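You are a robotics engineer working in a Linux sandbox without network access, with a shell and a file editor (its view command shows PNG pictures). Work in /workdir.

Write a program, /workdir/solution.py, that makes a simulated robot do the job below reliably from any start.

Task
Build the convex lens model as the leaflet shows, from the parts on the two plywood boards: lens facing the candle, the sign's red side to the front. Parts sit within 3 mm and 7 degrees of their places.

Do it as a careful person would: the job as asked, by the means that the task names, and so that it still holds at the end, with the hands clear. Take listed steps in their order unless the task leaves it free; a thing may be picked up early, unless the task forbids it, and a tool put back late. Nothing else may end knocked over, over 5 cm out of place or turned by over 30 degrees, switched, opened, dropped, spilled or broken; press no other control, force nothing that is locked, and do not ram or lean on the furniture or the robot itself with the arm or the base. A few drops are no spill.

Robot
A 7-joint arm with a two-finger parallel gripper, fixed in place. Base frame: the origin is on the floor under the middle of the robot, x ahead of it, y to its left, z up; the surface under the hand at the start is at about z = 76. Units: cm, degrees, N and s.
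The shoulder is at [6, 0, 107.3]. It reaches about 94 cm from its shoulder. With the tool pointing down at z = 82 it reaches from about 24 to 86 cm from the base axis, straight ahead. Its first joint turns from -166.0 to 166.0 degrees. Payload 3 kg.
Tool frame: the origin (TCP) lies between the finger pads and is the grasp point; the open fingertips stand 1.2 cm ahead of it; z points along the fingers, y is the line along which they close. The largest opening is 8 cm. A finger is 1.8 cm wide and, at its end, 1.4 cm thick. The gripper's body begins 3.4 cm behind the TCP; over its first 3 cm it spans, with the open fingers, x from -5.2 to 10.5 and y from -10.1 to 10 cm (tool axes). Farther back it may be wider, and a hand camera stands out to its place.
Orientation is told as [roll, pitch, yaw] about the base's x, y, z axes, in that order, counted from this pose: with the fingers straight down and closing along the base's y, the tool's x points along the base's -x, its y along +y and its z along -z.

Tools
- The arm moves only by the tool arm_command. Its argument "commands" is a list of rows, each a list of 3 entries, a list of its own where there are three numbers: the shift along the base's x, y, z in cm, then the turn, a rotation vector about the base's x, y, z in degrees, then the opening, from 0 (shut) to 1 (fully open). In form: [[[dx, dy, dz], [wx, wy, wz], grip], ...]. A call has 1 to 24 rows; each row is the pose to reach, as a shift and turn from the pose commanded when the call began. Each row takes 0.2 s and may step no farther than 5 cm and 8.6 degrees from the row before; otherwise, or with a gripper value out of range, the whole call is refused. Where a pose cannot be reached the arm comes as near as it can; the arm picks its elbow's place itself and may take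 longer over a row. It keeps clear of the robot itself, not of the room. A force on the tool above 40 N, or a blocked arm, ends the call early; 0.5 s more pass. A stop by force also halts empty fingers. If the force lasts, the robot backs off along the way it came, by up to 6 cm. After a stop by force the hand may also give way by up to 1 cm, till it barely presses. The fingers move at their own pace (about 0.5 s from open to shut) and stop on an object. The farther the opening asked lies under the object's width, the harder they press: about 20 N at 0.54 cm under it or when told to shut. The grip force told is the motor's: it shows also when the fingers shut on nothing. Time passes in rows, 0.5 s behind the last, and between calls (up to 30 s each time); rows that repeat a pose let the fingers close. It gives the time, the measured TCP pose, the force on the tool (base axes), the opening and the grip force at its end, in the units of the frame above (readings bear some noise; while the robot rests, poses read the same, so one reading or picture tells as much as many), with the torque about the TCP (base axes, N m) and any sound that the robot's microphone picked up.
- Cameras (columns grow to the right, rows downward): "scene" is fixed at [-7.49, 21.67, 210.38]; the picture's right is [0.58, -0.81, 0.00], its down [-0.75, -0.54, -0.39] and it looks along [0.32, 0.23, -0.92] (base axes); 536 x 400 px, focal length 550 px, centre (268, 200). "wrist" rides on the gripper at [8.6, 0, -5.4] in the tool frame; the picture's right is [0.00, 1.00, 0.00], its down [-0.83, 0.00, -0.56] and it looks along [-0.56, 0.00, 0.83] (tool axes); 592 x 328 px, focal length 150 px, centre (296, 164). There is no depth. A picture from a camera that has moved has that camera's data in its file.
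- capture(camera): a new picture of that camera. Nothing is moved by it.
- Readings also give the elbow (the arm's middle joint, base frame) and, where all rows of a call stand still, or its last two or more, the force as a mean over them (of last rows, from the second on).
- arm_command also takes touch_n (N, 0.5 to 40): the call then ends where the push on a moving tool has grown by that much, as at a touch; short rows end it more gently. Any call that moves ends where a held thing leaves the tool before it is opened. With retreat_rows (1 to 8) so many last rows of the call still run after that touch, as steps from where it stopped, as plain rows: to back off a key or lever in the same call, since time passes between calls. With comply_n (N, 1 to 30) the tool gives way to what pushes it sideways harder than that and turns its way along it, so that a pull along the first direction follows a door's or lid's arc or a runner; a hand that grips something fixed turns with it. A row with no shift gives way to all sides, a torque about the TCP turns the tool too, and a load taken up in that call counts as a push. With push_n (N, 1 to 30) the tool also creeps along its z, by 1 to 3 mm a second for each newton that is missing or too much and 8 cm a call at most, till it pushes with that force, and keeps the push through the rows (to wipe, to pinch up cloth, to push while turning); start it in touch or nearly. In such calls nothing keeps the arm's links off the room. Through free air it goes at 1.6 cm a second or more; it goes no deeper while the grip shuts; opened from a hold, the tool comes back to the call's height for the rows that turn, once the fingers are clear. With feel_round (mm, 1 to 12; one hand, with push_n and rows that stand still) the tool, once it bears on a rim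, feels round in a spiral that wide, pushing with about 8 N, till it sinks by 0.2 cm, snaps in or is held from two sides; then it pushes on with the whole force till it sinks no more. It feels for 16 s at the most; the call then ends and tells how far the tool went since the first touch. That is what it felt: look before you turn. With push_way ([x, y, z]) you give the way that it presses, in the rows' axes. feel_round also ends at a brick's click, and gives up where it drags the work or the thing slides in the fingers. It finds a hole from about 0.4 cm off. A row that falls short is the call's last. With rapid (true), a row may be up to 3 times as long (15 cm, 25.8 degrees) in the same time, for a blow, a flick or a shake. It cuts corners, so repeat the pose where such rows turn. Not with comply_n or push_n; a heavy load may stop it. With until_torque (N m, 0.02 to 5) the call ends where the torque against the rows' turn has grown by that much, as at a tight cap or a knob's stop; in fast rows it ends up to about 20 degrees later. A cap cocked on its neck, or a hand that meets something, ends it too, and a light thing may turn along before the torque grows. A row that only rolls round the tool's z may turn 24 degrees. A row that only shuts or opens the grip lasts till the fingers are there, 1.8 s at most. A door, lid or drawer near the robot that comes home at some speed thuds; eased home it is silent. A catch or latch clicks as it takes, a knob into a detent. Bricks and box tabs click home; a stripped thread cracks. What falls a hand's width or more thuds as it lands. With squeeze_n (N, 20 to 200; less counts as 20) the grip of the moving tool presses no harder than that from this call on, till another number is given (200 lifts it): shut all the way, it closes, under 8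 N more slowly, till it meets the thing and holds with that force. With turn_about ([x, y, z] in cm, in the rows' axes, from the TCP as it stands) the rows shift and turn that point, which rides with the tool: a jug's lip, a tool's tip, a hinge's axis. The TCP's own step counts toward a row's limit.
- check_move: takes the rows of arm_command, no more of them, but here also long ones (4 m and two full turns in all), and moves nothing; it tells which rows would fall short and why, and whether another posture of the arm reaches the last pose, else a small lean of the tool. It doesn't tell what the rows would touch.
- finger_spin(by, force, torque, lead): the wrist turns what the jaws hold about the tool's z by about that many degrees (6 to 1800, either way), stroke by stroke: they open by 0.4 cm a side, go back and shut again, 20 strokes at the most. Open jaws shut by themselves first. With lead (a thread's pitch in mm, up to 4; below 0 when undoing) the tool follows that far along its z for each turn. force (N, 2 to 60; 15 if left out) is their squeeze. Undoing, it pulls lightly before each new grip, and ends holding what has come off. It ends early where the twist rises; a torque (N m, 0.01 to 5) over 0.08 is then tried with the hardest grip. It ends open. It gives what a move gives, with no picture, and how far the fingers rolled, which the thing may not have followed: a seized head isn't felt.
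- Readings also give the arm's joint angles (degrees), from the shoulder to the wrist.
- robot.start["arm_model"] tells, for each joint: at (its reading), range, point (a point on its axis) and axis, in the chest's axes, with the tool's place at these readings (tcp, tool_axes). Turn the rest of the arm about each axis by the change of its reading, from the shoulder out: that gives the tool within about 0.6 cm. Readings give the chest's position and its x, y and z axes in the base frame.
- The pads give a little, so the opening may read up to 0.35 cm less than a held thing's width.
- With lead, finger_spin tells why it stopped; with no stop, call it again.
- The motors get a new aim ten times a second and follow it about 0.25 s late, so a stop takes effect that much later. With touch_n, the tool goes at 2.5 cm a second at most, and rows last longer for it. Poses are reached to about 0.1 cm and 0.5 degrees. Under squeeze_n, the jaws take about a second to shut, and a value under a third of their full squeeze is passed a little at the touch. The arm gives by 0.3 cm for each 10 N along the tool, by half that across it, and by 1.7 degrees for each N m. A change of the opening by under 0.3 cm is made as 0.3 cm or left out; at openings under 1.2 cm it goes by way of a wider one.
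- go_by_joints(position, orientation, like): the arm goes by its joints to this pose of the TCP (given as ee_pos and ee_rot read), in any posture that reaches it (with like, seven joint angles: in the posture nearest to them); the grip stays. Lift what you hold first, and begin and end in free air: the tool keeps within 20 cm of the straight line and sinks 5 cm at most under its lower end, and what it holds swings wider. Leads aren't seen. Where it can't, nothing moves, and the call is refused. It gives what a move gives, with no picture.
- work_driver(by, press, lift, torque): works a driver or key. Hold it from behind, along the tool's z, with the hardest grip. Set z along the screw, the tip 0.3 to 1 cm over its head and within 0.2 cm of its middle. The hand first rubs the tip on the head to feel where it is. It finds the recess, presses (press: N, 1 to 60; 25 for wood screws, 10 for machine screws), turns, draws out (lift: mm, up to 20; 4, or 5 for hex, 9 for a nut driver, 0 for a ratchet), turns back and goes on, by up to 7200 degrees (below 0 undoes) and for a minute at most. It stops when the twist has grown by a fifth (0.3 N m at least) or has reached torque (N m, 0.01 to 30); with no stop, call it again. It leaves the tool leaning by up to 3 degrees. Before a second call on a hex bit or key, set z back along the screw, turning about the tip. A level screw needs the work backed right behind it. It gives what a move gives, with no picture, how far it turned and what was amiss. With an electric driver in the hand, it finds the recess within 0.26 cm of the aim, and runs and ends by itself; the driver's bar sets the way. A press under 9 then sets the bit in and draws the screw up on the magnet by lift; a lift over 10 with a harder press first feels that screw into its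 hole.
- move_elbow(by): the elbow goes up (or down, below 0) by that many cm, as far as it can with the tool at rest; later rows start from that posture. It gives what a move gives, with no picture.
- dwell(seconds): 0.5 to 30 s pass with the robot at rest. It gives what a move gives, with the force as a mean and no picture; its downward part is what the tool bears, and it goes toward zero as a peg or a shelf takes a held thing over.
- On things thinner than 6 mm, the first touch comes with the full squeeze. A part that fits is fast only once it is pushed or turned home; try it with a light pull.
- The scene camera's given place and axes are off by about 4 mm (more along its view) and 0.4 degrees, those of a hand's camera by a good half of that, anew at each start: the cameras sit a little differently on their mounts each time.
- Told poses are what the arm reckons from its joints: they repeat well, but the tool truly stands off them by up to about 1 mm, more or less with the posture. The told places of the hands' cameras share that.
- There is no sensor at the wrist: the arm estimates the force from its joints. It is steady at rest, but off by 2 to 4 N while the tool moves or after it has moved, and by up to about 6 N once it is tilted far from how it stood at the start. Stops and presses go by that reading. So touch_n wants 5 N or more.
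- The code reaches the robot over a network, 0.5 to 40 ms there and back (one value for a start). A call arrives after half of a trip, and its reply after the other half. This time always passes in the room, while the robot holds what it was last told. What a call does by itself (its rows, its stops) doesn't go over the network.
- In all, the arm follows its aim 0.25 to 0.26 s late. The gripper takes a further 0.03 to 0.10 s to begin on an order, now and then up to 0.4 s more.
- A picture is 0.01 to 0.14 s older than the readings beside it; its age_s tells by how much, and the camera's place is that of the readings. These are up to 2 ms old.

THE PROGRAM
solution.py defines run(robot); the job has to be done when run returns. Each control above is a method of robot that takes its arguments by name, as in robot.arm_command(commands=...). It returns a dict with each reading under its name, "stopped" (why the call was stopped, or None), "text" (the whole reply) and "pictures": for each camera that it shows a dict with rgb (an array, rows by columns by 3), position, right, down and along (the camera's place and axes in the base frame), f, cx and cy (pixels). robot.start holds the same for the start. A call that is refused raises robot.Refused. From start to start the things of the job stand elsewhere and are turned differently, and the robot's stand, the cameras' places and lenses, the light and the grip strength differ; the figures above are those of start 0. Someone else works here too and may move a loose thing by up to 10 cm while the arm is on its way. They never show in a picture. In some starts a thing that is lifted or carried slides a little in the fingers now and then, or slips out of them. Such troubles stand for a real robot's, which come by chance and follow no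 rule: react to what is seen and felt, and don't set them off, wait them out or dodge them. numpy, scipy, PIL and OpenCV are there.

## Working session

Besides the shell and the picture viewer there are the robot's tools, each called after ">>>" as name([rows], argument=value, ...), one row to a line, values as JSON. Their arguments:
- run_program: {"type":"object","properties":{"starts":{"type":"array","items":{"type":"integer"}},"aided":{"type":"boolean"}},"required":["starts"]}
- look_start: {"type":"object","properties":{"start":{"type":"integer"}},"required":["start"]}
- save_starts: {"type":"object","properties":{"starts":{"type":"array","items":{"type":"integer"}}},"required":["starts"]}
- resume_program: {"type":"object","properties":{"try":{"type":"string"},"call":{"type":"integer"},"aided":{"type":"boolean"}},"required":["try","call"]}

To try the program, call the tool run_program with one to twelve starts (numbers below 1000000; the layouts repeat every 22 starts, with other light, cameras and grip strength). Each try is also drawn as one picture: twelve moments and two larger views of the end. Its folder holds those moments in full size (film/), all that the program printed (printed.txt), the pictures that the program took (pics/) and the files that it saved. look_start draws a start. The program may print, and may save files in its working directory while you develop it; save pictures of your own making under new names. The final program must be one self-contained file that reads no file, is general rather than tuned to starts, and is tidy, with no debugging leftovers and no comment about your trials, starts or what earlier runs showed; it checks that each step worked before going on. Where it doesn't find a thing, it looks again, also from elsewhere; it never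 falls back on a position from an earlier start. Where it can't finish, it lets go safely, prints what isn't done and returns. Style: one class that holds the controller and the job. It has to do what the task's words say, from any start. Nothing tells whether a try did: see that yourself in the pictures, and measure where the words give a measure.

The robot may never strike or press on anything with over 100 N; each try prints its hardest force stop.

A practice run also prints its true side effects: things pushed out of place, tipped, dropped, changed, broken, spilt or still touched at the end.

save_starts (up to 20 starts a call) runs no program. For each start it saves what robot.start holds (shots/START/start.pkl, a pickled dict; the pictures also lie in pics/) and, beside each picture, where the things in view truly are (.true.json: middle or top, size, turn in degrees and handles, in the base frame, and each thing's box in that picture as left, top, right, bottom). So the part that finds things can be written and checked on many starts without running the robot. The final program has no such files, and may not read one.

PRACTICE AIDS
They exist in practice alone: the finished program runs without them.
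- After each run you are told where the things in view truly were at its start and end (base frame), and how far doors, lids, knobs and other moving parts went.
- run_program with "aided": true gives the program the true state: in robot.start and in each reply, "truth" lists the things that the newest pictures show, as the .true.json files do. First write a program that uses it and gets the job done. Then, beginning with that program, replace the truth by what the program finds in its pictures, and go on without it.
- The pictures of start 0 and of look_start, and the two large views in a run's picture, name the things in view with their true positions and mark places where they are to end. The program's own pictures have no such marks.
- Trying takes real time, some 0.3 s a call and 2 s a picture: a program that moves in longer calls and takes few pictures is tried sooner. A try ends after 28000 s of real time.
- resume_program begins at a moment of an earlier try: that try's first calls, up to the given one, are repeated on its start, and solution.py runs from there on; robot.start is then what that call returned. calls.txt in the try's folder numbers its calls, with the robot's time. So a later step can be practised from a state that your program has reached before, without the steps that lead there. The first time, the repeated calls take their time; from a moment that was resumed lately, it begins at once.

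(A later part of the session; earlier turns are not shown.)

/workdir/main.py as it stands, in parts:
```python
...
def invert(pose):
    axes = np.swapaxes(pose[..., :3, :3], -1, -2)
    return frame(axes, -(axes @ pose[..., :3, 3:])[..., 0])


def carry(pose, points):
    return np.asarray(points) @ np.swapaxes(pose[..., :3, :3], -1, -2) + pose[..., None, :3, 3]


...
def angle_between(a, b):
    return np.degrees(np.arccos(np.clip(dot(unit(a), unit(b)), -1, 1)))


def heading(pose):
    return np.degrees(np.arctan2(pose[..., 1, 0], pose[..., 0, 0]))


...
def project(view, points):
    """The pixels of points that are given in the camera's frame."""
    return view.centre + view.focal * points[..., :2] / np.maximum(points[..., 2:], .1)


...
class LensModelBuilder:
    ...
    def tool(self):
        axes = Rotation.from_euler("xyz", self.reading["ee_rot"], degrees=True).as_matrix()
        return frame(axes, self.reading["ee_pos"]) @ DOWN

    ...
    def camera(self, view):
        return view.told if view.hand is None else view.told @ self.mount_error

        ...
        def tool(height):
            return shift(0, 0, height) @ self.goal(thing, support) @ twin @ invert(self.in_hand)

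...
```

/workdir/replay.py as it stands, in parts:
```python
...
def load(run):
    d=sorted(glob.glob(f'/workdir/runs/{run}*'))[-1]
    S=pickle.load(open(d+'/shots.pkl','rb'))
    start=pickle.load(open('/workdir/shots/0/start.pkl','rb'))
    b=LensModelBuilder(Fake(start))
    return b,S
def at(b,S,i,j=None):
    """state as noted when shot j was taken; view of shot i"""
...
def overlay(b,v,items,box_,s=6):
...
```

```bash
cd /workdir; for s in 2 4; do grep -E "felt|calib|TROUBLE|INSPECT|CHECK|SLID|END|LOWER" runs/023_start$s/log.txt | cut -c1-150; done
```

```text
57 felt 78.47 seen 78.74
57 calib d[-1.2 -0.5  5. ]mm r[ 0.2 -0.   0. ] [36.07 62.26 78.47] h-42.5 t0.1 0.82
151  LOWER block from d[ 0.6  0.4 10.9]mm r[-0.1  0.   0.1] -> d[0.6 0.5 0.6]mm r[-0.1  0.   0.1] left 0.06 F [ 0.  -1.2  3.4]
164 INSPECT first block True [0.07 0.79] [ 0.06 -0.04  0.06]
196  SLID block [24] 0.57 0.9 d[-0.8 -0.6  3.7]mm r[ 0.  10.3  0. ] w 2.37 alt d[-0.8  0.   3.7]mm r[ 0.  10.3 -0. ]
204  LOWER block from d[ 0.   0.  15.2]mm r[-0.  0.  0.] -> d[-0.3  0.9 -1.7]mm r[-0.  0.  0.] left -0.17 F [-0.3  0.9  0.5]
249  LOWER block from d[ 0.   0.  15.4]mm r[-0. -0.  0.] -> d[ 0.8  0.3 -1.1]mm r[ 0.1 -0.  -0.1] left -0.11 F [ 0.  -0.3  0. ]
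287  LOWER block from d[-0.1 -0.3 10.6]mm r[-0.1 -0.1 -0.2] -> d[ 0.1 -0.3  0.6]mm r[-0.1 -0.2 -0.2] left 0.06 F [ 0.  -1.9  4.1]
300 INSPECT second block True [0.04 0.89] [-0.04  0.01  0.04]
340  LOWER screen from d[ 0.3 -0.5 17.8]mm r[ 0.   0.  -0.1] -> d[-0.6  0.6  1.3]mm r[ 0.3  0.1 -0.1] left 0.13 F [-1.  -0.4  4.5]
362 INSPECT screen True [0.18 0.8 ] [-0.14 -0.03  0.19]
408  LOWER cup from d[ 0.1 -0.6 13.3]mm r[ 0.2 -0.1  0.2] -> d[-0.4 -0.   1.4]mm r[ 0.2 -0.   0.2] left 0.14 F [-1.2 -1.5  6.8]
420 INSPECT cup True [0.13 0.85] [-0.12 -0.05  0.1 ]
456  LOWER lens from d[ 0.1  0.2 15.3]mm r[ 0.2  0.  -0.2] -> d[ 0.1 -0.2 -1.3]mm r[ 0.2  0.  -0.2] left -0.13 F [0.3 0.2 1.3]
466 INSPECT lens True [0.19 3.62] [ 0.08 -0.17  0.04]
491  SLID cap [72] 0.69 0.88 d[-3.4 -0.2  2.2]mm r[0. 1. 0.] w 3.08 alt d[-3.4  0.   2.4]mm r[-0.   1.2 -0. ]
502  LOWER cap from d[0.2 0.5 8.2]mm r[ 0.3 -0.1 -0.1] -> d[-2.   1.4  1.3]mm r[ 0.5 -0.1 -0.1] left 0.13 F [-0.1  2.9  4.9]
514 INSPECT cap True [0.06 0.85] [-0.04  0.04 -0.01]
550  LOWER candle from d[ 0.  -0.  17.1]mm r[-0.1  0.  -0.2] -> d[ 0.4 -0.4  0.3]mm r[-0.1  0.  -0.2] left 0.03 F [-1.2 -0.9  3.8]
560 INSPECT candle True [0.09 0.12] [-0.02  0.09  0.08]
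603  LOWER sign from d[-0.1  0.2 12.9]mm r[-0.  -0.1 -0.1] -> d[ 0.3  0.8 10.3]mm r[ 0.1  0.4 -0.1] left 1.03 F [ 0.3 -0.2  0.6]
612  LOWER sign from d[-0.4 -0.2 12.8]mm r[ 0.2 -0.1 -0. ] -> d[ 1.4  0.3 -0.2]mm r[ 0.2 -0.1 -0. ] left -0.02 F [ 1.5 -2.6  3.1]
623 INSPECT sign True [0.04 0.92] [-0.03  0.01 -0.06]
623 CHECK
644 INSPECT screen True [0.08 0.89] [-0.05 -0.06  0.09]
644 INSPECT cup False [0.14 0.99] [ 0.14 -0.01  0.05]
644 INSPECT lens True [0.18 3.37] [ 0.15 -0.11  0.  ]
644 INSPECT cap True [0.07 0.26] [-0.01  0.07 -0.04]
644 INSPECT candle True [0.11 0.18] [-0.03  0.11  0.  ]
644 INSPECT sign True [0.08 0.21] [-0.08  0.   -0.03]
662 INSPECT first block True [0.07 1.62] [-0.04  0.02  0.13]
673 INSPECT second block True [0.11 1.83] [-0.01 -0.11  0.09]
685 INSPECT cup False [0.18 0.56] [ 0.13 -0.12  0.04]
730  LOWER lens from d[ 0.3  0.5 13.6]mm r[ 0.   0.2 -0.2] -> d[0.6 0.2 3. ]mm r[ 0.   0.2 -0.2] left 0.30 F [-0.1 -0.9  0.6]
743 INSPECT cup False [0.22 0.63] [ 0.17 -0.14  0.1 ]
758  SLID cup [117] 0.66 0.86 d[-7.7 -0.3  3.2]mm r[-0.  -1.8  0. ] w 5.11 alt d[-7.8  0.   3.2]mm r[-0.  -1.7 -0. ]
770  LOWER cup from d[ 0.5  0.3 13.7]mm r[ 0.1  0.1 -0.1] -> d[-0.4 -0.1 -0.1]mm r[-0.   0.2 -0.1] left -0.01 F [-1.7  0.8  4. ]
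784 INSPECT cup True [0.07 1.08] [0.06 0.04 0.06]
820  SLID lens [127] 0.67 0.87 d[ 1.  -0.1  4.4]mm r[0. 1. 0.] w 0.6 alt d[1.  0.  4.4]mm r[-0.  1.  0.]
828  LOWER lens from d[ 0.3 -0.  14.9]mm r[ 0.2 -0.3 -0. ] -> d[-0.4  0.  -1.9]mm r[ 0.1 -0.2 -0. ] left -0.19 F [ 0.1 -0.5  1.4]
838 INSPECT lens True [0.17 1.31] [-0.02  0.17 -0.01]
838 CHECK
858 INSPECT first block True [0.04 2.09] [0.04 0.01 0.09]
858 INSPECT screen True [0.07 0.92] [-0.04 -0.05  0.12]
858 INSPECT cup False [0.23 0.98] [0.06 0.22 0.07]
858 INSPECT lens False [0.23 0.7 ] [ 0.08  0.22 -0.01]
858 INSPECT cap True [0.06 0.67] [-0.02  0.05 -0.03]
858 INSPECT candle True [0.1  0.18] [-0.03  0.1  -0.02]
858 INSPECT sign True [0.07 0.29] [-0.07 -0.   -0.02]
871 INSPECT second block True [0.11 3.08] [-0.05 -0.08  0.15]
883 INSPECT cup True [0.07 0.53] [0.03 0.06 0.05]
887 INSPECT lens False [0.22 1.81] [0.02 0.22 0.01]
922  LOWER lens from d[-0.2  0.1 14.6]mm r[-0.2 -0.2  0.3] -> d[-0.1 -0.1 -0.5]mm r[-0.2 -0.2 -0.2] left -0.05 F [-0.2  0.2  2.4]
932 INSPECT lens True [0.03 2.18] [ 0.03 -0.01  0.05]
936 END cpu 130 shots 149
57 felt 78.46 seen 78.58
57 calib d[ 0.3 -0.   0.8]mm r[ 0.   0.1 -0.1] [42.65 50.61 78.46] h-40.9 t0.1 0.83
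153  LOWER block from d[ 0.  -0.6 10.9]mm r[-0.1  0.1  0. ] -> d[-0.2  0.2 -0.2]mm r[-0.1  0.1  0. ] left -0.02 F [-0.1  0.8  3.3]
163 INSPECT first block True [0.09 1.01] [-0.07 -0.06  0.05]
198  SLID block [24] 0.0 0.36 d[-2.7 -0.  -4.9]mm r[-0.  -2.6  0. ] w 2.38 alt d[-2.7  0.  -4.8]mm r[ 0.  -2.6  0. ]
209  SLID block [25] 0.17 0.72 d[4.2 0.6 5.4]mm r[-0.  6. -0.] w 2.38 alt d[4.1 0.  5.4]mm r[-0.  6. -0.]
213  LOWER block from d[-0.  -0.  11.6]mm r[-0. -0. -0.] -> d[-0.2  0.4 -0.8]mm r[-0. -0. -0.] left -0.08 F [-0.2 -1.9  4.2]
257  LOWER block from d[ 0.3 -0.6 10.8]mm r[-0.   0.1 -0.2] -> d[0.5 0.3 8.8]mm r[-0.   0.1  0.2] left 0.88 F [-0.4 -1.7 -0.1]
265  LOWER block from d[-0.1 -0.5 11.5]mm r[-0.   0.1 -0.3] -> d[ 0.6 -0.5  1.2]mm r[-0.   0.1 -0.3] left 0.12 F [ 1.3 -1.6  0.9]
277 INSPECT second block True [0.07 1.59] [-0.06 -0.04  0.1 ]
317  LOWER screen from d[-0.1 -0.1 18. ]mm r[-0.2 -0.1  0.2] -> d[-0.2  0.7  1.4]mm r[-0.1 -0.1  0.1] left 0.14 F [-0.6 -0.8  6.2]
333 INSPECT screen True [0.15 1.92] [ 0.05 -0.09  0.18]
376  LOWER cup from d[ 1.   0.1 13.6]mm r[ 0.  -0.1  0.1] -> d[0.3 0.6 1.3]mm r[ 0.2 -0.1  0.1] left 0.13 F [-1.4 -0.9  7.2]
388 INSPECT cup True [0.11 0.54] [ 0.03 -0.1   0.1 ]
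422  LOWER lens from d[ 0.3 -0.1 15. ]mm r[-0.1 -0.1  0. ] -> d[ 0.3  0.6 -1.4]mm r[-0.1 -0.1  0. ] left -0.14 F [0.4 1.3 2.7]
432 INSPECT lens False [0.15 5.14] [ 0.14 -0.03 -0.02]
456  LOWER lens from d[ 0.1 -0.1 14.9]mm r[ 0.1 -0.   0. ] -> d[ 0.   0.3 -1.9]mm r[ 0.2 -0.1 -0.1] left -0.19 F [-0.1 -1.1  2.6]
467 INSPECT lens False [0.09 5.79] [ 0.03 -0.08 -0.02]
490  LOWER lens from d[-0.1  0.1 15.2]mm r[-0.   0.2 -0.1] -> d[ 0.2  0.5 -1.2]mm r[-0.   0.2 -0.1] left -0.12 F [ 0.9 -0.3  4. ]
500 INSPECT lens True [0.16 0.92] [-0.12 -0.11 -0.01]
539  LOWER cap from d[-0.1  0.3  8.1]mm r[ 0.1 -0.  -0.2] -> d[-0.1  0.3 -0.9]mm r[ 0.1 -0.  -0.2] left -0.09 F [-0.4 -0.2  3.6]
552 INSPECT cap True [0.06 0.4 ] [ 0.03  0.05 -0.05]
592  LOWER candle from d[-0.3 -0.8 17. ]mm r[-0.1 -0.1 -0. ] -> d[ 0.  -0.2 -0.6]mm r[-0.1 -0.1 -0. ] left -0.06 F [-0.2 -0.6  4.1]
603 INSPECT candle True [0.05 0.48] [-0.02 -0.04  0.03]
645  LOWER sign from d[ 0.2  0.3 13.4]mm r[ 0.1 -0.2 -0.1] -> d[-0.   0.1  0.4]mm r[ 0.1 -0.4 -0.2] left 0.04 F [-1.   0.   5.6]
656 INSPECT sign True [0.06 0.44] [ 0.05 -0.03  0.01]
656 CHECK
676 INSPECT screen True [0.19 2.33] [ 0.16 -0.06  0.16]
676 INSPECT cup True [0.06 0.64] [-0.05 -0.03  0.09]
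676 INSPECT lens True [0.07 3.27] [-0.   -0.07 -0.1 ]
676 INSPECT cap True [0.06 0.52] [-0.05 -0.03 -0.06]
676 INSPECT candle True [0.1  0.47] [-0.07 -0.08  0.02]
676 INSPECT sign True [0.03 0.47] [ 0.02 -0.02  0.02]
687 INSPECT first block True [0.08 0.97] [-0.04  0.07  0.1 ]
695 INSPECT second block True [0.1  2.52] [-0.08 -0.05  0.12]
695 CHECK
714 INSPECT screen True [0.18 2.29] [ 0.16 -0.07  0.12]
714 INSPECT cup True [0.06 0.84] [-0.06  0.01  0.05]
714 INSPECT lens True [0.12 3.16] [ 0.03 -0.08 -0.15]
714 INSPECT cap True [0.05 0.87] [-0.05 -0.01 -0.08]
714 INSPECT candle True [0.09 0.72] [-0.06 -0.07 -0.01]
714 INSPECT sign True [0.02 0.44] [ 0.02 -0.01  0.02]
724 INSPECT first block True [0.06 1.04] [0.03 0.05 0.07]
732 INSPECT second block True [0.09 2.42] [-0.09 -0.02  0.08]
741 END cpu 111 shots 121
```

View /workdir/runs/023_start4/film.png

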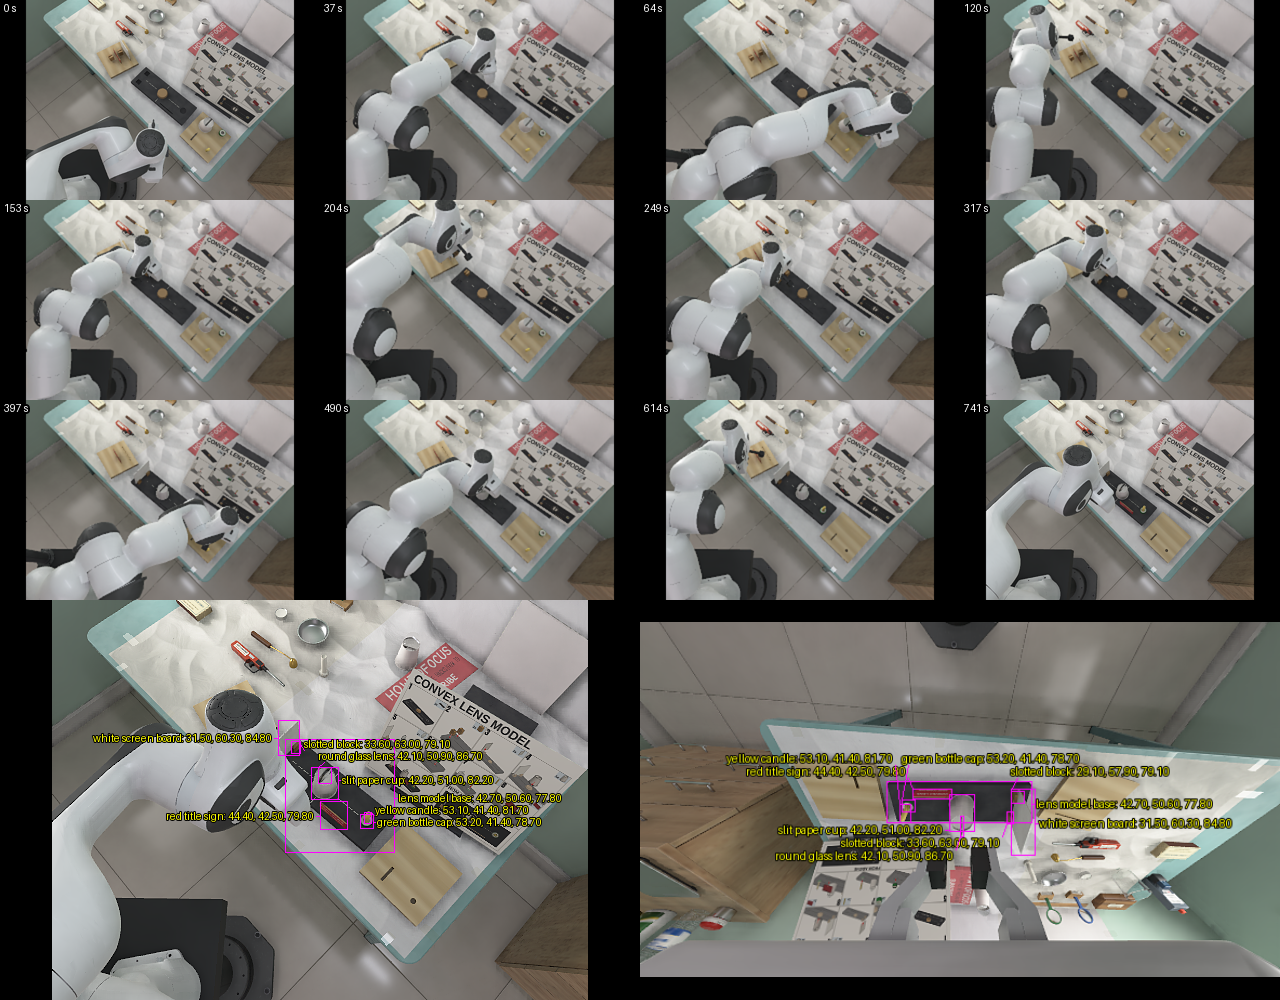

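```bash
cd /workdir; grep -B4 -A2 SLID runs/023_start2/log.txt | grep -E "SLID|true in|held" | cut -c1-130; echo; grep -A12 "^656 CHECK" runs/023_start4/log.txt | cut -c1-120 | head -6; grep -E " held " runs/023_start*/log.txt | awk '{print $3,$5,$6}' | sort | awk '{a[$1]=a[$1]" "$2"/"$3} END{for(k in a) print k,a[k]}'
```

```text
196    true in hand [-0.15 -0.02  1.05] noted [0.01 0.   0.85]
196  SLID block [24] 0.57 0.9 d[-0.8 -0.6  3.7]mm r[ 0.  10.3  0. ] w 2.37 alt d[-0.8  0.   3.7]mm r[ 0.  10.3 -0. ]
200    true in hand [-0.17 -0.04  1.  ] noted [-0.07 -0.06  1.22]
491    true in hand [-0.15 -0.07  1.35] noted [-0.01  0.    1.34]
491  SLID cap [72] 0.69 0.88 d[-3.4 -0.2  2.2]mm r[0. 1. 0.] w 3.08 alt d[-3.4  0.   2.4]mm r[-0.   1.2 -0. ]
494    true in hand [-0.16  0.02  1.43] noted [-0.35 -0.02  1.57]
758    true in hand [-0.28 -0.06  3.35] noted [0.04 0.   3.22]
758  SLID cup [117] 0.66 0.86 d[-7.7 -0.3  3.2]mm r[-0.  -1.8  0. ] w 5.11 alt d[-7.8  0.   3.2]mm r[-0.  -1.7 -0. ]
760    true in hand [-0.27 -0.09  3.38] noted [-0.61 -0.03  3.54]
808    true in hand [0.16 0.15 1.49] noted [0.   0.   1.11]
808  held lens [126] 0.65 0.67 d[-0. -1. -0.]mm r[ 0. -0. -0.] w 0.62 alt d[-0.1  0.   1. ]mm r[ 0.  -1.4 -0. ]
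820    true in hand [ 0.26 -0.13  1.44] noted [ 0.   -0.1   1.11]
820  SLID lens [127] 0.67 0.87 d[ 1.  -0.1  4.4]mm r[0. 1. 0.] w 0.6 alt d[1.  0.  4.4]mm r[-0.  1.  0.]

656 CHECK
676  measure base [104, 105, 106, 107] True 0.81 d[ 0.3 -0.2  0. ]mm r[-0.   0.   0.1]
676  measure first block [104, 105, 106, 107] False 0.27 d[0. 0. 0.]mm r[0. 0. 0.]
676  measure second block [104, 105, 106, 107] False 0.12 d[0. 0. 0.]mm r[0. 0. 0.]
676  measure screen [104, 105, 106, 107] True 0.72 d[ 1.1  0.3 -0.2]mm r[ 0.1  0.4 -0.2]
676 INSPECT screen True [0.19 2.33] [ 0.16 -0.06  0.16]
screen  0.86/0.88 0.87/0.82 0.87/0.83 0.87/0.89 0.94/0.93 0.95/0.91
cap  0.82/0.88 0.83/0.87 0.83/0.87 0.86/0.86 0.89/0.88
block  0.63/0.74 0.67/0.73 0.7/0.71 0.7/0.72 0.71/0.69 0.71/0.69 0.71/0.76 0.72/0.75 0.73/0.74 0.74/0.74 0.75/0.76 0.78/0.79 0.8/0.91 0.82/0.83 0.82/0.93 0.83/0.87
lens  0.65/0.67 0.71/0.77 0.76/0.82 0.79/0.85 0.8/0.83 0.81/0.92 0.82/0.86 0.83/0.88 0.83/0.94 0.84/0.84 0.84/0.87 0.85/0.87 0.86/0.83 0.87/0.9 0.87/0.95 0.89/0.87 0.9/0.92 0.91/0.92 0.91/0.95 0.94/0.97
candle  0.61/0.7 0.67/0.73 0.67/0.78 0.68/0.73 0.71/0.82 0.74/0.8
cup  0.64/0.75 0.64/0.76 0.67/0.77 0.67/0.79 0.71/0.81 0.72/0.82 0.82/0.82 0.83/0.82
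sign  0.75/0.82 0.87/0.89 0.88/0.85 0.88/0.91 0.89/0.91 0.9/0.91 0.91/0.93
```

```bash
cd /workdir; cat > t9.py <<'E'
from replay import *
b,S=load('023_start2')
for i in range(1,7):
    v=at(b,S,i,12); T=b.tool(); print(i,heading(T).round(),angle_between(T[:3,2],-Z).round(),b.reading['width'])
ims=[]
for run,i in (('023_start2',10),('023_start4',9)):
    b,S=load(run); v=at(b,S,i,12); w=b.reading['width']
    x0,y0,x1,y1=205,195,255,265; s=12
    im=cv2.resize(v.rgb[y0:y1,x0:x1,::-1],None,fx=s,fy=s,interpolation=cv2.INTER_CUBIC)
    im=(255*(im/255.)**.6).astype(np.uint8)
    P=np.array([(x,-(w/2+y),z) for x in(.9,-.9) for y in (0,1.4) for z in (1.2,-.55)])
    uv=project(v,carry(invert(b.camera(v))@b.tool(),P))
    for u,q in (uv-(x0,y0))*s: cv2.circle(im,(int(u),int(q)),3,(255,0,255),-1)
    ims.append(im)
cv2.imwrite('v/a.png',np.hstack(ims))
E
python t9.py
```

```text
1 -133.0 0.0 8.0
2 -132.0 0.0 8.0
3 45.0 0.0 8.0
4 60.0 0.0 8.0
5 -75.0 0.0 8.0
6 -45.0 0.0 8.0
```

View /workdir/v/a.png

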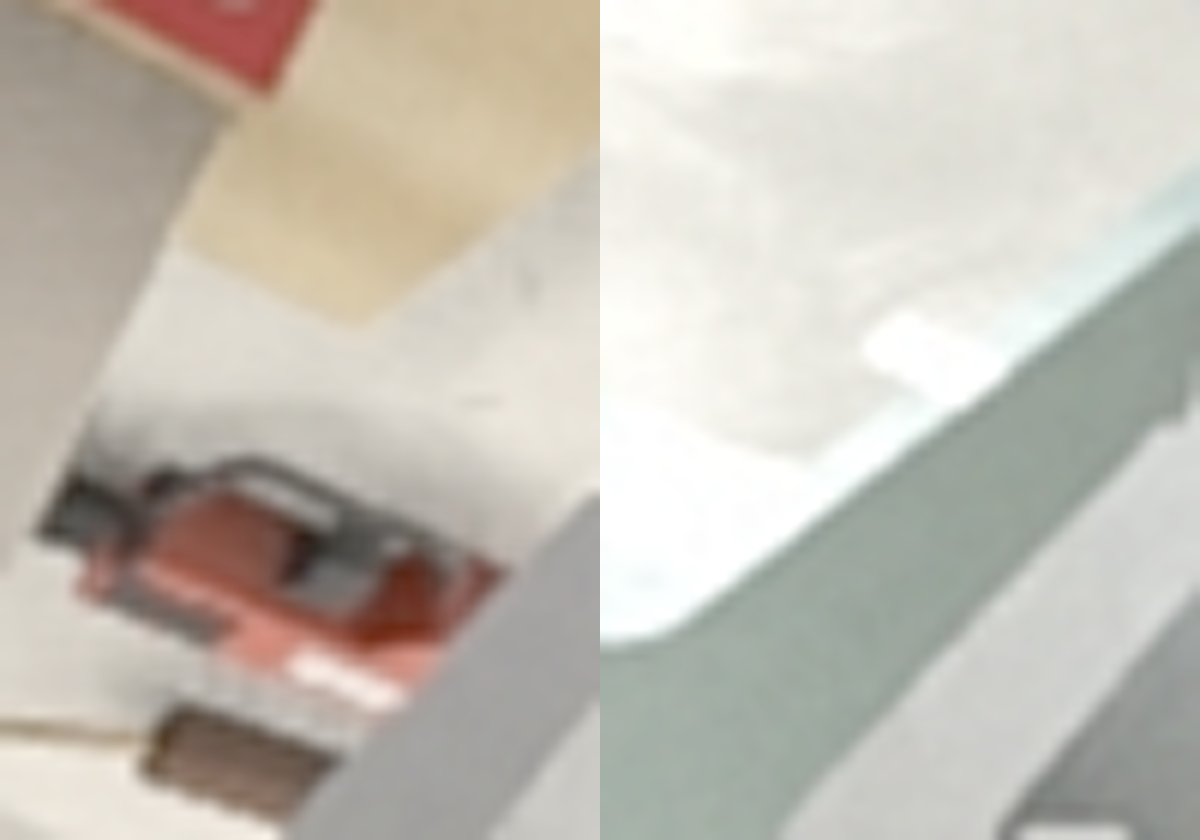

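```bash
cd /workdir; cat > t9.py <<'E'
from replay import *
ims=[]
for run,i in (('023_start2',3),('023_start4',3)):
    b,S=load(run); v=at(b,S,i,12); w=b.reading['width']
    x0,y0,x1,y1=200,200,250,260; s=11
    im=cv2.resize(v.rgb[y0:y1,x0:x1,::-1],None,fx=s,fy=s,interpolation=cv2.INTER_CUBIC)
    im=(255*(im/255.)**.6).astype(np.uint8)
    P=np.array([(x,-(w/2+y),z) for x in(.9,-.9) for y in (0,1.4) for z in (1.2,-.55)])
    uv=project(v,carry(invert(b.camera(v))@b.tool(),P))
    for u,q in (uv-(x0,y0))*s: cv2.circle(im,(int(u),int(q)),3,(255,0,255),-1)
    ims.append(im)
cv2.imwrite('v/a.png',np.hstack(ims))
E
python t9.py
```

```text
(no output)
```

View /workdir/v/a.png

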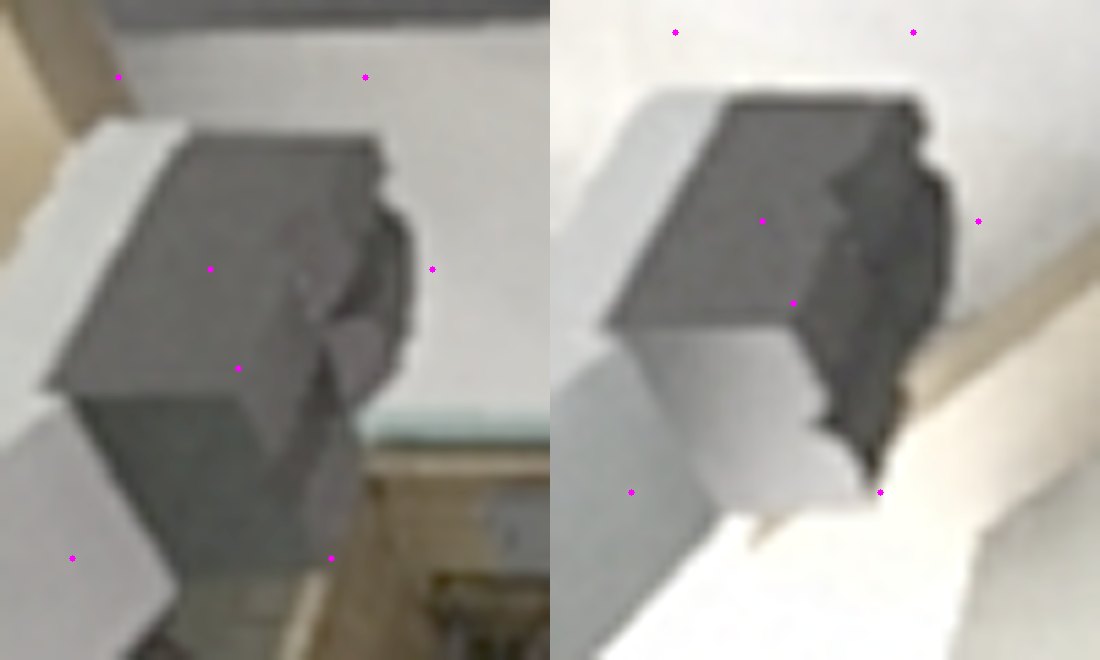

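```bash
cd /workdir; grep -E "PLAN|true in|held|SLID" runs/023_start2/log.txt | sed -e 's/true in hand/T/' -e 's/ w .* alt / alt /' | cut -c1-110 | awk '/PLAN/{print; n=0; next} {n++; if(n<=4) print}' | head -64
```

```text
120 PLAN first block [ 9.   72.43 79.31] h134.7 t0.0 tool tilt 0.0 grip [0.  0.  1.1] station None
138    T [-0.16 -0.    1.22] noted [0.05 0.   1.05]
138  held block [15] 0.71 0.69 d[-0.1 -0.8 -0.2]mm r[ 0.   0.1 -0. ] alt d[-0.5  0.   0.1]mm r[-0.   1.7  0. ]
142    T [-0.14 -0.04  1.23] noted [ 0.04 -0.08  1.03]
142  held block [16] 0.7 0.72 d[-0.1 -0.2 -0.2]mm r[-0.  0. -0.] alt d[ 0.1  0.  -0.5]mm r[-0.   1.3  0. ]
173 PLAN second block [-3.22 82.89 77.33] h24.2 t90.0 tool tilt 20.0 grip [-0.8  0.  -0.3] station [10.46 71. 
196    T [-0.15 -0.02  1.05] noted [0.01 0.   0.85]
196  SLID block [24] 0.57 0.9 d[-0.8 -0.6  3.7]mm r[ 0.  10.3  0. ] alt d[-0.8  0.   3.7]mm r[ 0.  10.3 -0. ]
200    T [-0.17 -0.04  1.  ] noted [-0.07 -0.06  1.22]
200  held block [25] 0.8 0.91 d[ 0.1 -0.  -0. ]mm r[ 0. -0.  0.] alt d[ 1.9  0.  -1.6]mm r[-0.  -0.2  0. ]
218 PLAN second block [11.16 70.95 78.97] h100.7 t90.0 tool tilt 50.0 grip [-0.7  0.   0.8] station [27.74 65.
236    T [-0.25  0.04  1.06] noted [-0.01  0.    1.04]
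236  held block [30] 0.83 0.87 d[0.2 0.2 0. ]mm r[ 0. -0.  0.] alt d[ 1.4  0.  -1.1]mm r[-0. -0. -0.]
244    T [-0.18  0.03  1.18] noted [0.01 0.02 1.05]
244  held block [31] 0.82 0.93 d[-0.2 -0.5 -0.2]mm r[0.  0.1 0. ] alt d[ 1.3  0.  -1.7]mm r[0.  1.6 0. ]
262 PLAN second block [27.94 65.69 80.12] h120.4 t0.0 tool tilt 0.0 grip [0.  0.  1.1] station None
278    T [-0.12  0.07  1.15] noted [0. 0. 1.]
278  held block [36] 0.78 0.79 d[0.3 0.1 0.1]mm r[ 0.  -0.1 -0. ] alt d[ 1.8  0.  -0.7]mm r[-0.   0.6  0. ]
280    T [-0.05  0.01  1.2 ] noted [0.04 0.01 1.01]
280  held block [37] 0.75 0.76 d[ 0.4 -0.1  0.2]mm r[ 0.  0. -0.] alt d[ 1.8  0.  -0.5]mm r[-0.   0.7  0. ]
305 PLAN screen [14.56 82.89 82.26] h-45.1 t1.8 tool tilt 30.0 grip [0.  0.  4.6] station None
324    T [ 2.22 -0.01  4.23] noted [2.34 0.   4.  ]
324  held screen [45] 0.87 0.82 d[-0.1 -0.3  0. ]mm r[-0. -0.  0.] alt d[-6.5  0.   4.3]mm r[-0.  -5.7  0. ]
330    T [2.29 0.12 4.23] noted [ 2.33 -0.03  4.  ]
330  held screen [46] 0.95 0.91 d[ 0.1 -0.1  0.1]mm r[ 0.  -0.1  0. ] alt d[-4.9  0.   1.3]mm r[-0.  -0.8  0. 
375 PLAN cup [58.33 43.92 77.71] h40.2 t0.1 tool tilt 0.0 grip [0. 0. 7.] station None
394    T [0.11 0.09 3.37] noted [-0.01 -0.    3.16]
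394  held cup [54] 0.64 0.76 d[-0.2 -0.8  0.2]mm r[-0.   0.1 -0. ] alt d[-4.4  0.   1.8]mm r[-0. -1. -0.]
398    T [0.14 0.11 3.36] noted [-0.04 -0.08  3.17]
398  held cup [55] 0.67 0.79 d[-0.1 -0.4  0.3]mm r[ 0.   0.2 -0. ] alt d[-4.   0.   1.9]mm r[-0.  -0.6 -0. ]
429 PLAN lens [51.66 38.88 78.97] h130.0 t89.7 tool tilt 30.0 grip [ 1.  -0.6 -0. ] station None
444    T [-0.02  0.1   1.26] noted [-0.02  0.    1.14]
444  held lens [63] 0.89 0.87 d[0.  0.7 0. ]mm r[ 0. -0.  0.] alt d[ 2.2  0.  -2.1]mm r[0.  3.6 0. ]
448    T [0.01 0.13 1.18] noted [-0.02  0.07  1.14]
448  held lens [64] 0.85 0.87 d[ 0.   0.7 -0. ]mm r[-0.  0. -0.] alt d[-2.7  0.   0.8]mm r[0.  0.7 0. ]
475 PLAN cap [51.28 32.59 78.56] h-92.4 t0.0 tool tilt 0.0 grip [0.  0.  1.3] station None
491    T [-0.15 -0.07  1.35] noted [-0.01  0.    1.34]
491  SLID cap [72] 0.69 0.88 d[-3.4 -0.2  2.2]mm r[0. 1. 0.] alt d[-3.4  0.   2.4]mm r[-0.   1.2 -0. ]
494    T [-0.16  0.02  1.43] noted [-0.35 -0.02  1.57]
494  held cap [73] 0.89 0.88 d[-0.1 -0.3 -0.1]mm r[-0.  -0.1  0. ] alt d[-0.5  0.   0. ]mm r[-0.   0.5  0. ]
523 PLAN candle [56.87 31.65 80.1 ] h171.7 t0.4 tool tilt 0.0 grip [0.  0.  1.9] station None
538    T [-0.11  0.05  1.98] noted [0.  0.  1.9]
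538  held candle [81] 0.74 0.8 d[-0.1 -0.2 -0.1]mm r[0. 0. 0.] alt d[-1.5  0.   0.9]mm r[-0. -3. -0.]
541    T [-0.06  0.05  1.95] noted [-0.01 -0.02  1.89]
541  held candle [82] 0.67 0.78 d[-0.  -0.3 -0.1]mm r[0. 0. 0.] alt d[-2.1  0.   0.6]mm r[-0.  -1.2  0. ]
575 PLAN sign [10.8  79.14 78.92] h-45.1 t0.4 tool tilt 10.0 grip [0.  0.  1.4] station None
590    T [ 0.1  -0.03  1.55] noted [0.3  0.   1.39]
590  held sign [90] 0.91 0.93 d[-0.  -0.5 -0. ]mm r[ 0. -0. -0.] alt d[-1.6  0.   1.1]mm r[ 0.   0.6 -0. ]
597    T [ 0.1  -0.    1.54] noted [ 0.3  -0.05  1.39]
597  held sign [91] 0.88 0.91 d[-0.  -0.2 -0. ]mm r[ 0.  0. -0.] alt d[-1.7  0.   1. ]mm r[ 0.   1.2 -0. ]
690 PLAN lens [35.56 62.48 86.84] h137.7 t89.5 tool tilt 0.0 grip [ 1.1 -0.   0. ] station None
709    T [ 0.02 -0.07  1.31] noted [-0.01  0.    1.13]
709  held lens [110] 0.91 0.95 d[-0.   0.2 -0. ]mm r[-0. -0. -0.] alt d[-2.   0.   2.2]mm r[ 0. -2. -0.]
721    T [-0.03  0.09  1.39] noted [-0.01  0.02  1.13]
721  held lens [111] 0.71 0.77 d[-0. -1. -0.]mm r[-0. -0. -0.] alt d[-4.1  0.   3.9]mm r[ 0.  -0.2 -0. ]
743 PLAN cup [35.67 62.42 78.58] h48.0 t0.4 tool tilt 0.0 grip [0. 0. 7.] station None
758    T [-0.28 -0.06  3.35] noted [0.04 0.   3.22]
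758  SLID cup [117] 0.66 0.86 d[-7.7 -0.3  3.2]mm r[-0.  -1.8  0. ] alt d[-7.8  0.   3.2]mm r[-0.  -1.7 -0. ]
760    T [-0.27 -0.09  3.38] noted [-0.61 -0.03  3.54]
760  held cup [118] 0.83 0.82 d[ 0.1 -0.5 -0.1]mm r[-0.  -0.1  0. ] alt d[0.1 0.  0.1]mm r[0.  0.3 0. ]
792 PLAN lens [51.57 38.83 79.26] h-50.3 t88.1 tool tilt 2.0 grip [ 1.1 -0.   0. ] station None
808    T [0.16 0.15 1.49] noted [0.   0.   1.11]
808  held lens [126] 0.65 0.67 d[-0. -1. -0.]mm r[ 0. -0. -0.] alt d[-0.1  0.   1. ]mm r[ 0.  -1.4 -0. ]
820    T [ 0.26 -0.13  1.44] noted [ 0.   -0.1   1.11]
```

```bash
cd /workdir; cat > t9.py <<'E'
from replay import *
ims=[]
b,S=load('023_start2'); t=b.things['second block']
for i,j in ((23,24),(24,24),(25,25)):
    v=at(b,S,i,j)
    items=[(t,b.tool()@S[24]['in_hand']),(t,b.tool()@S[25]['in_hand'])]
    ims.append(overlay(b,v,items,(261,185,331,265),7))
cv2.imwrite('v/a.png',np.hstack(ims))
E
python t9.py
```

```text
(no output)
```

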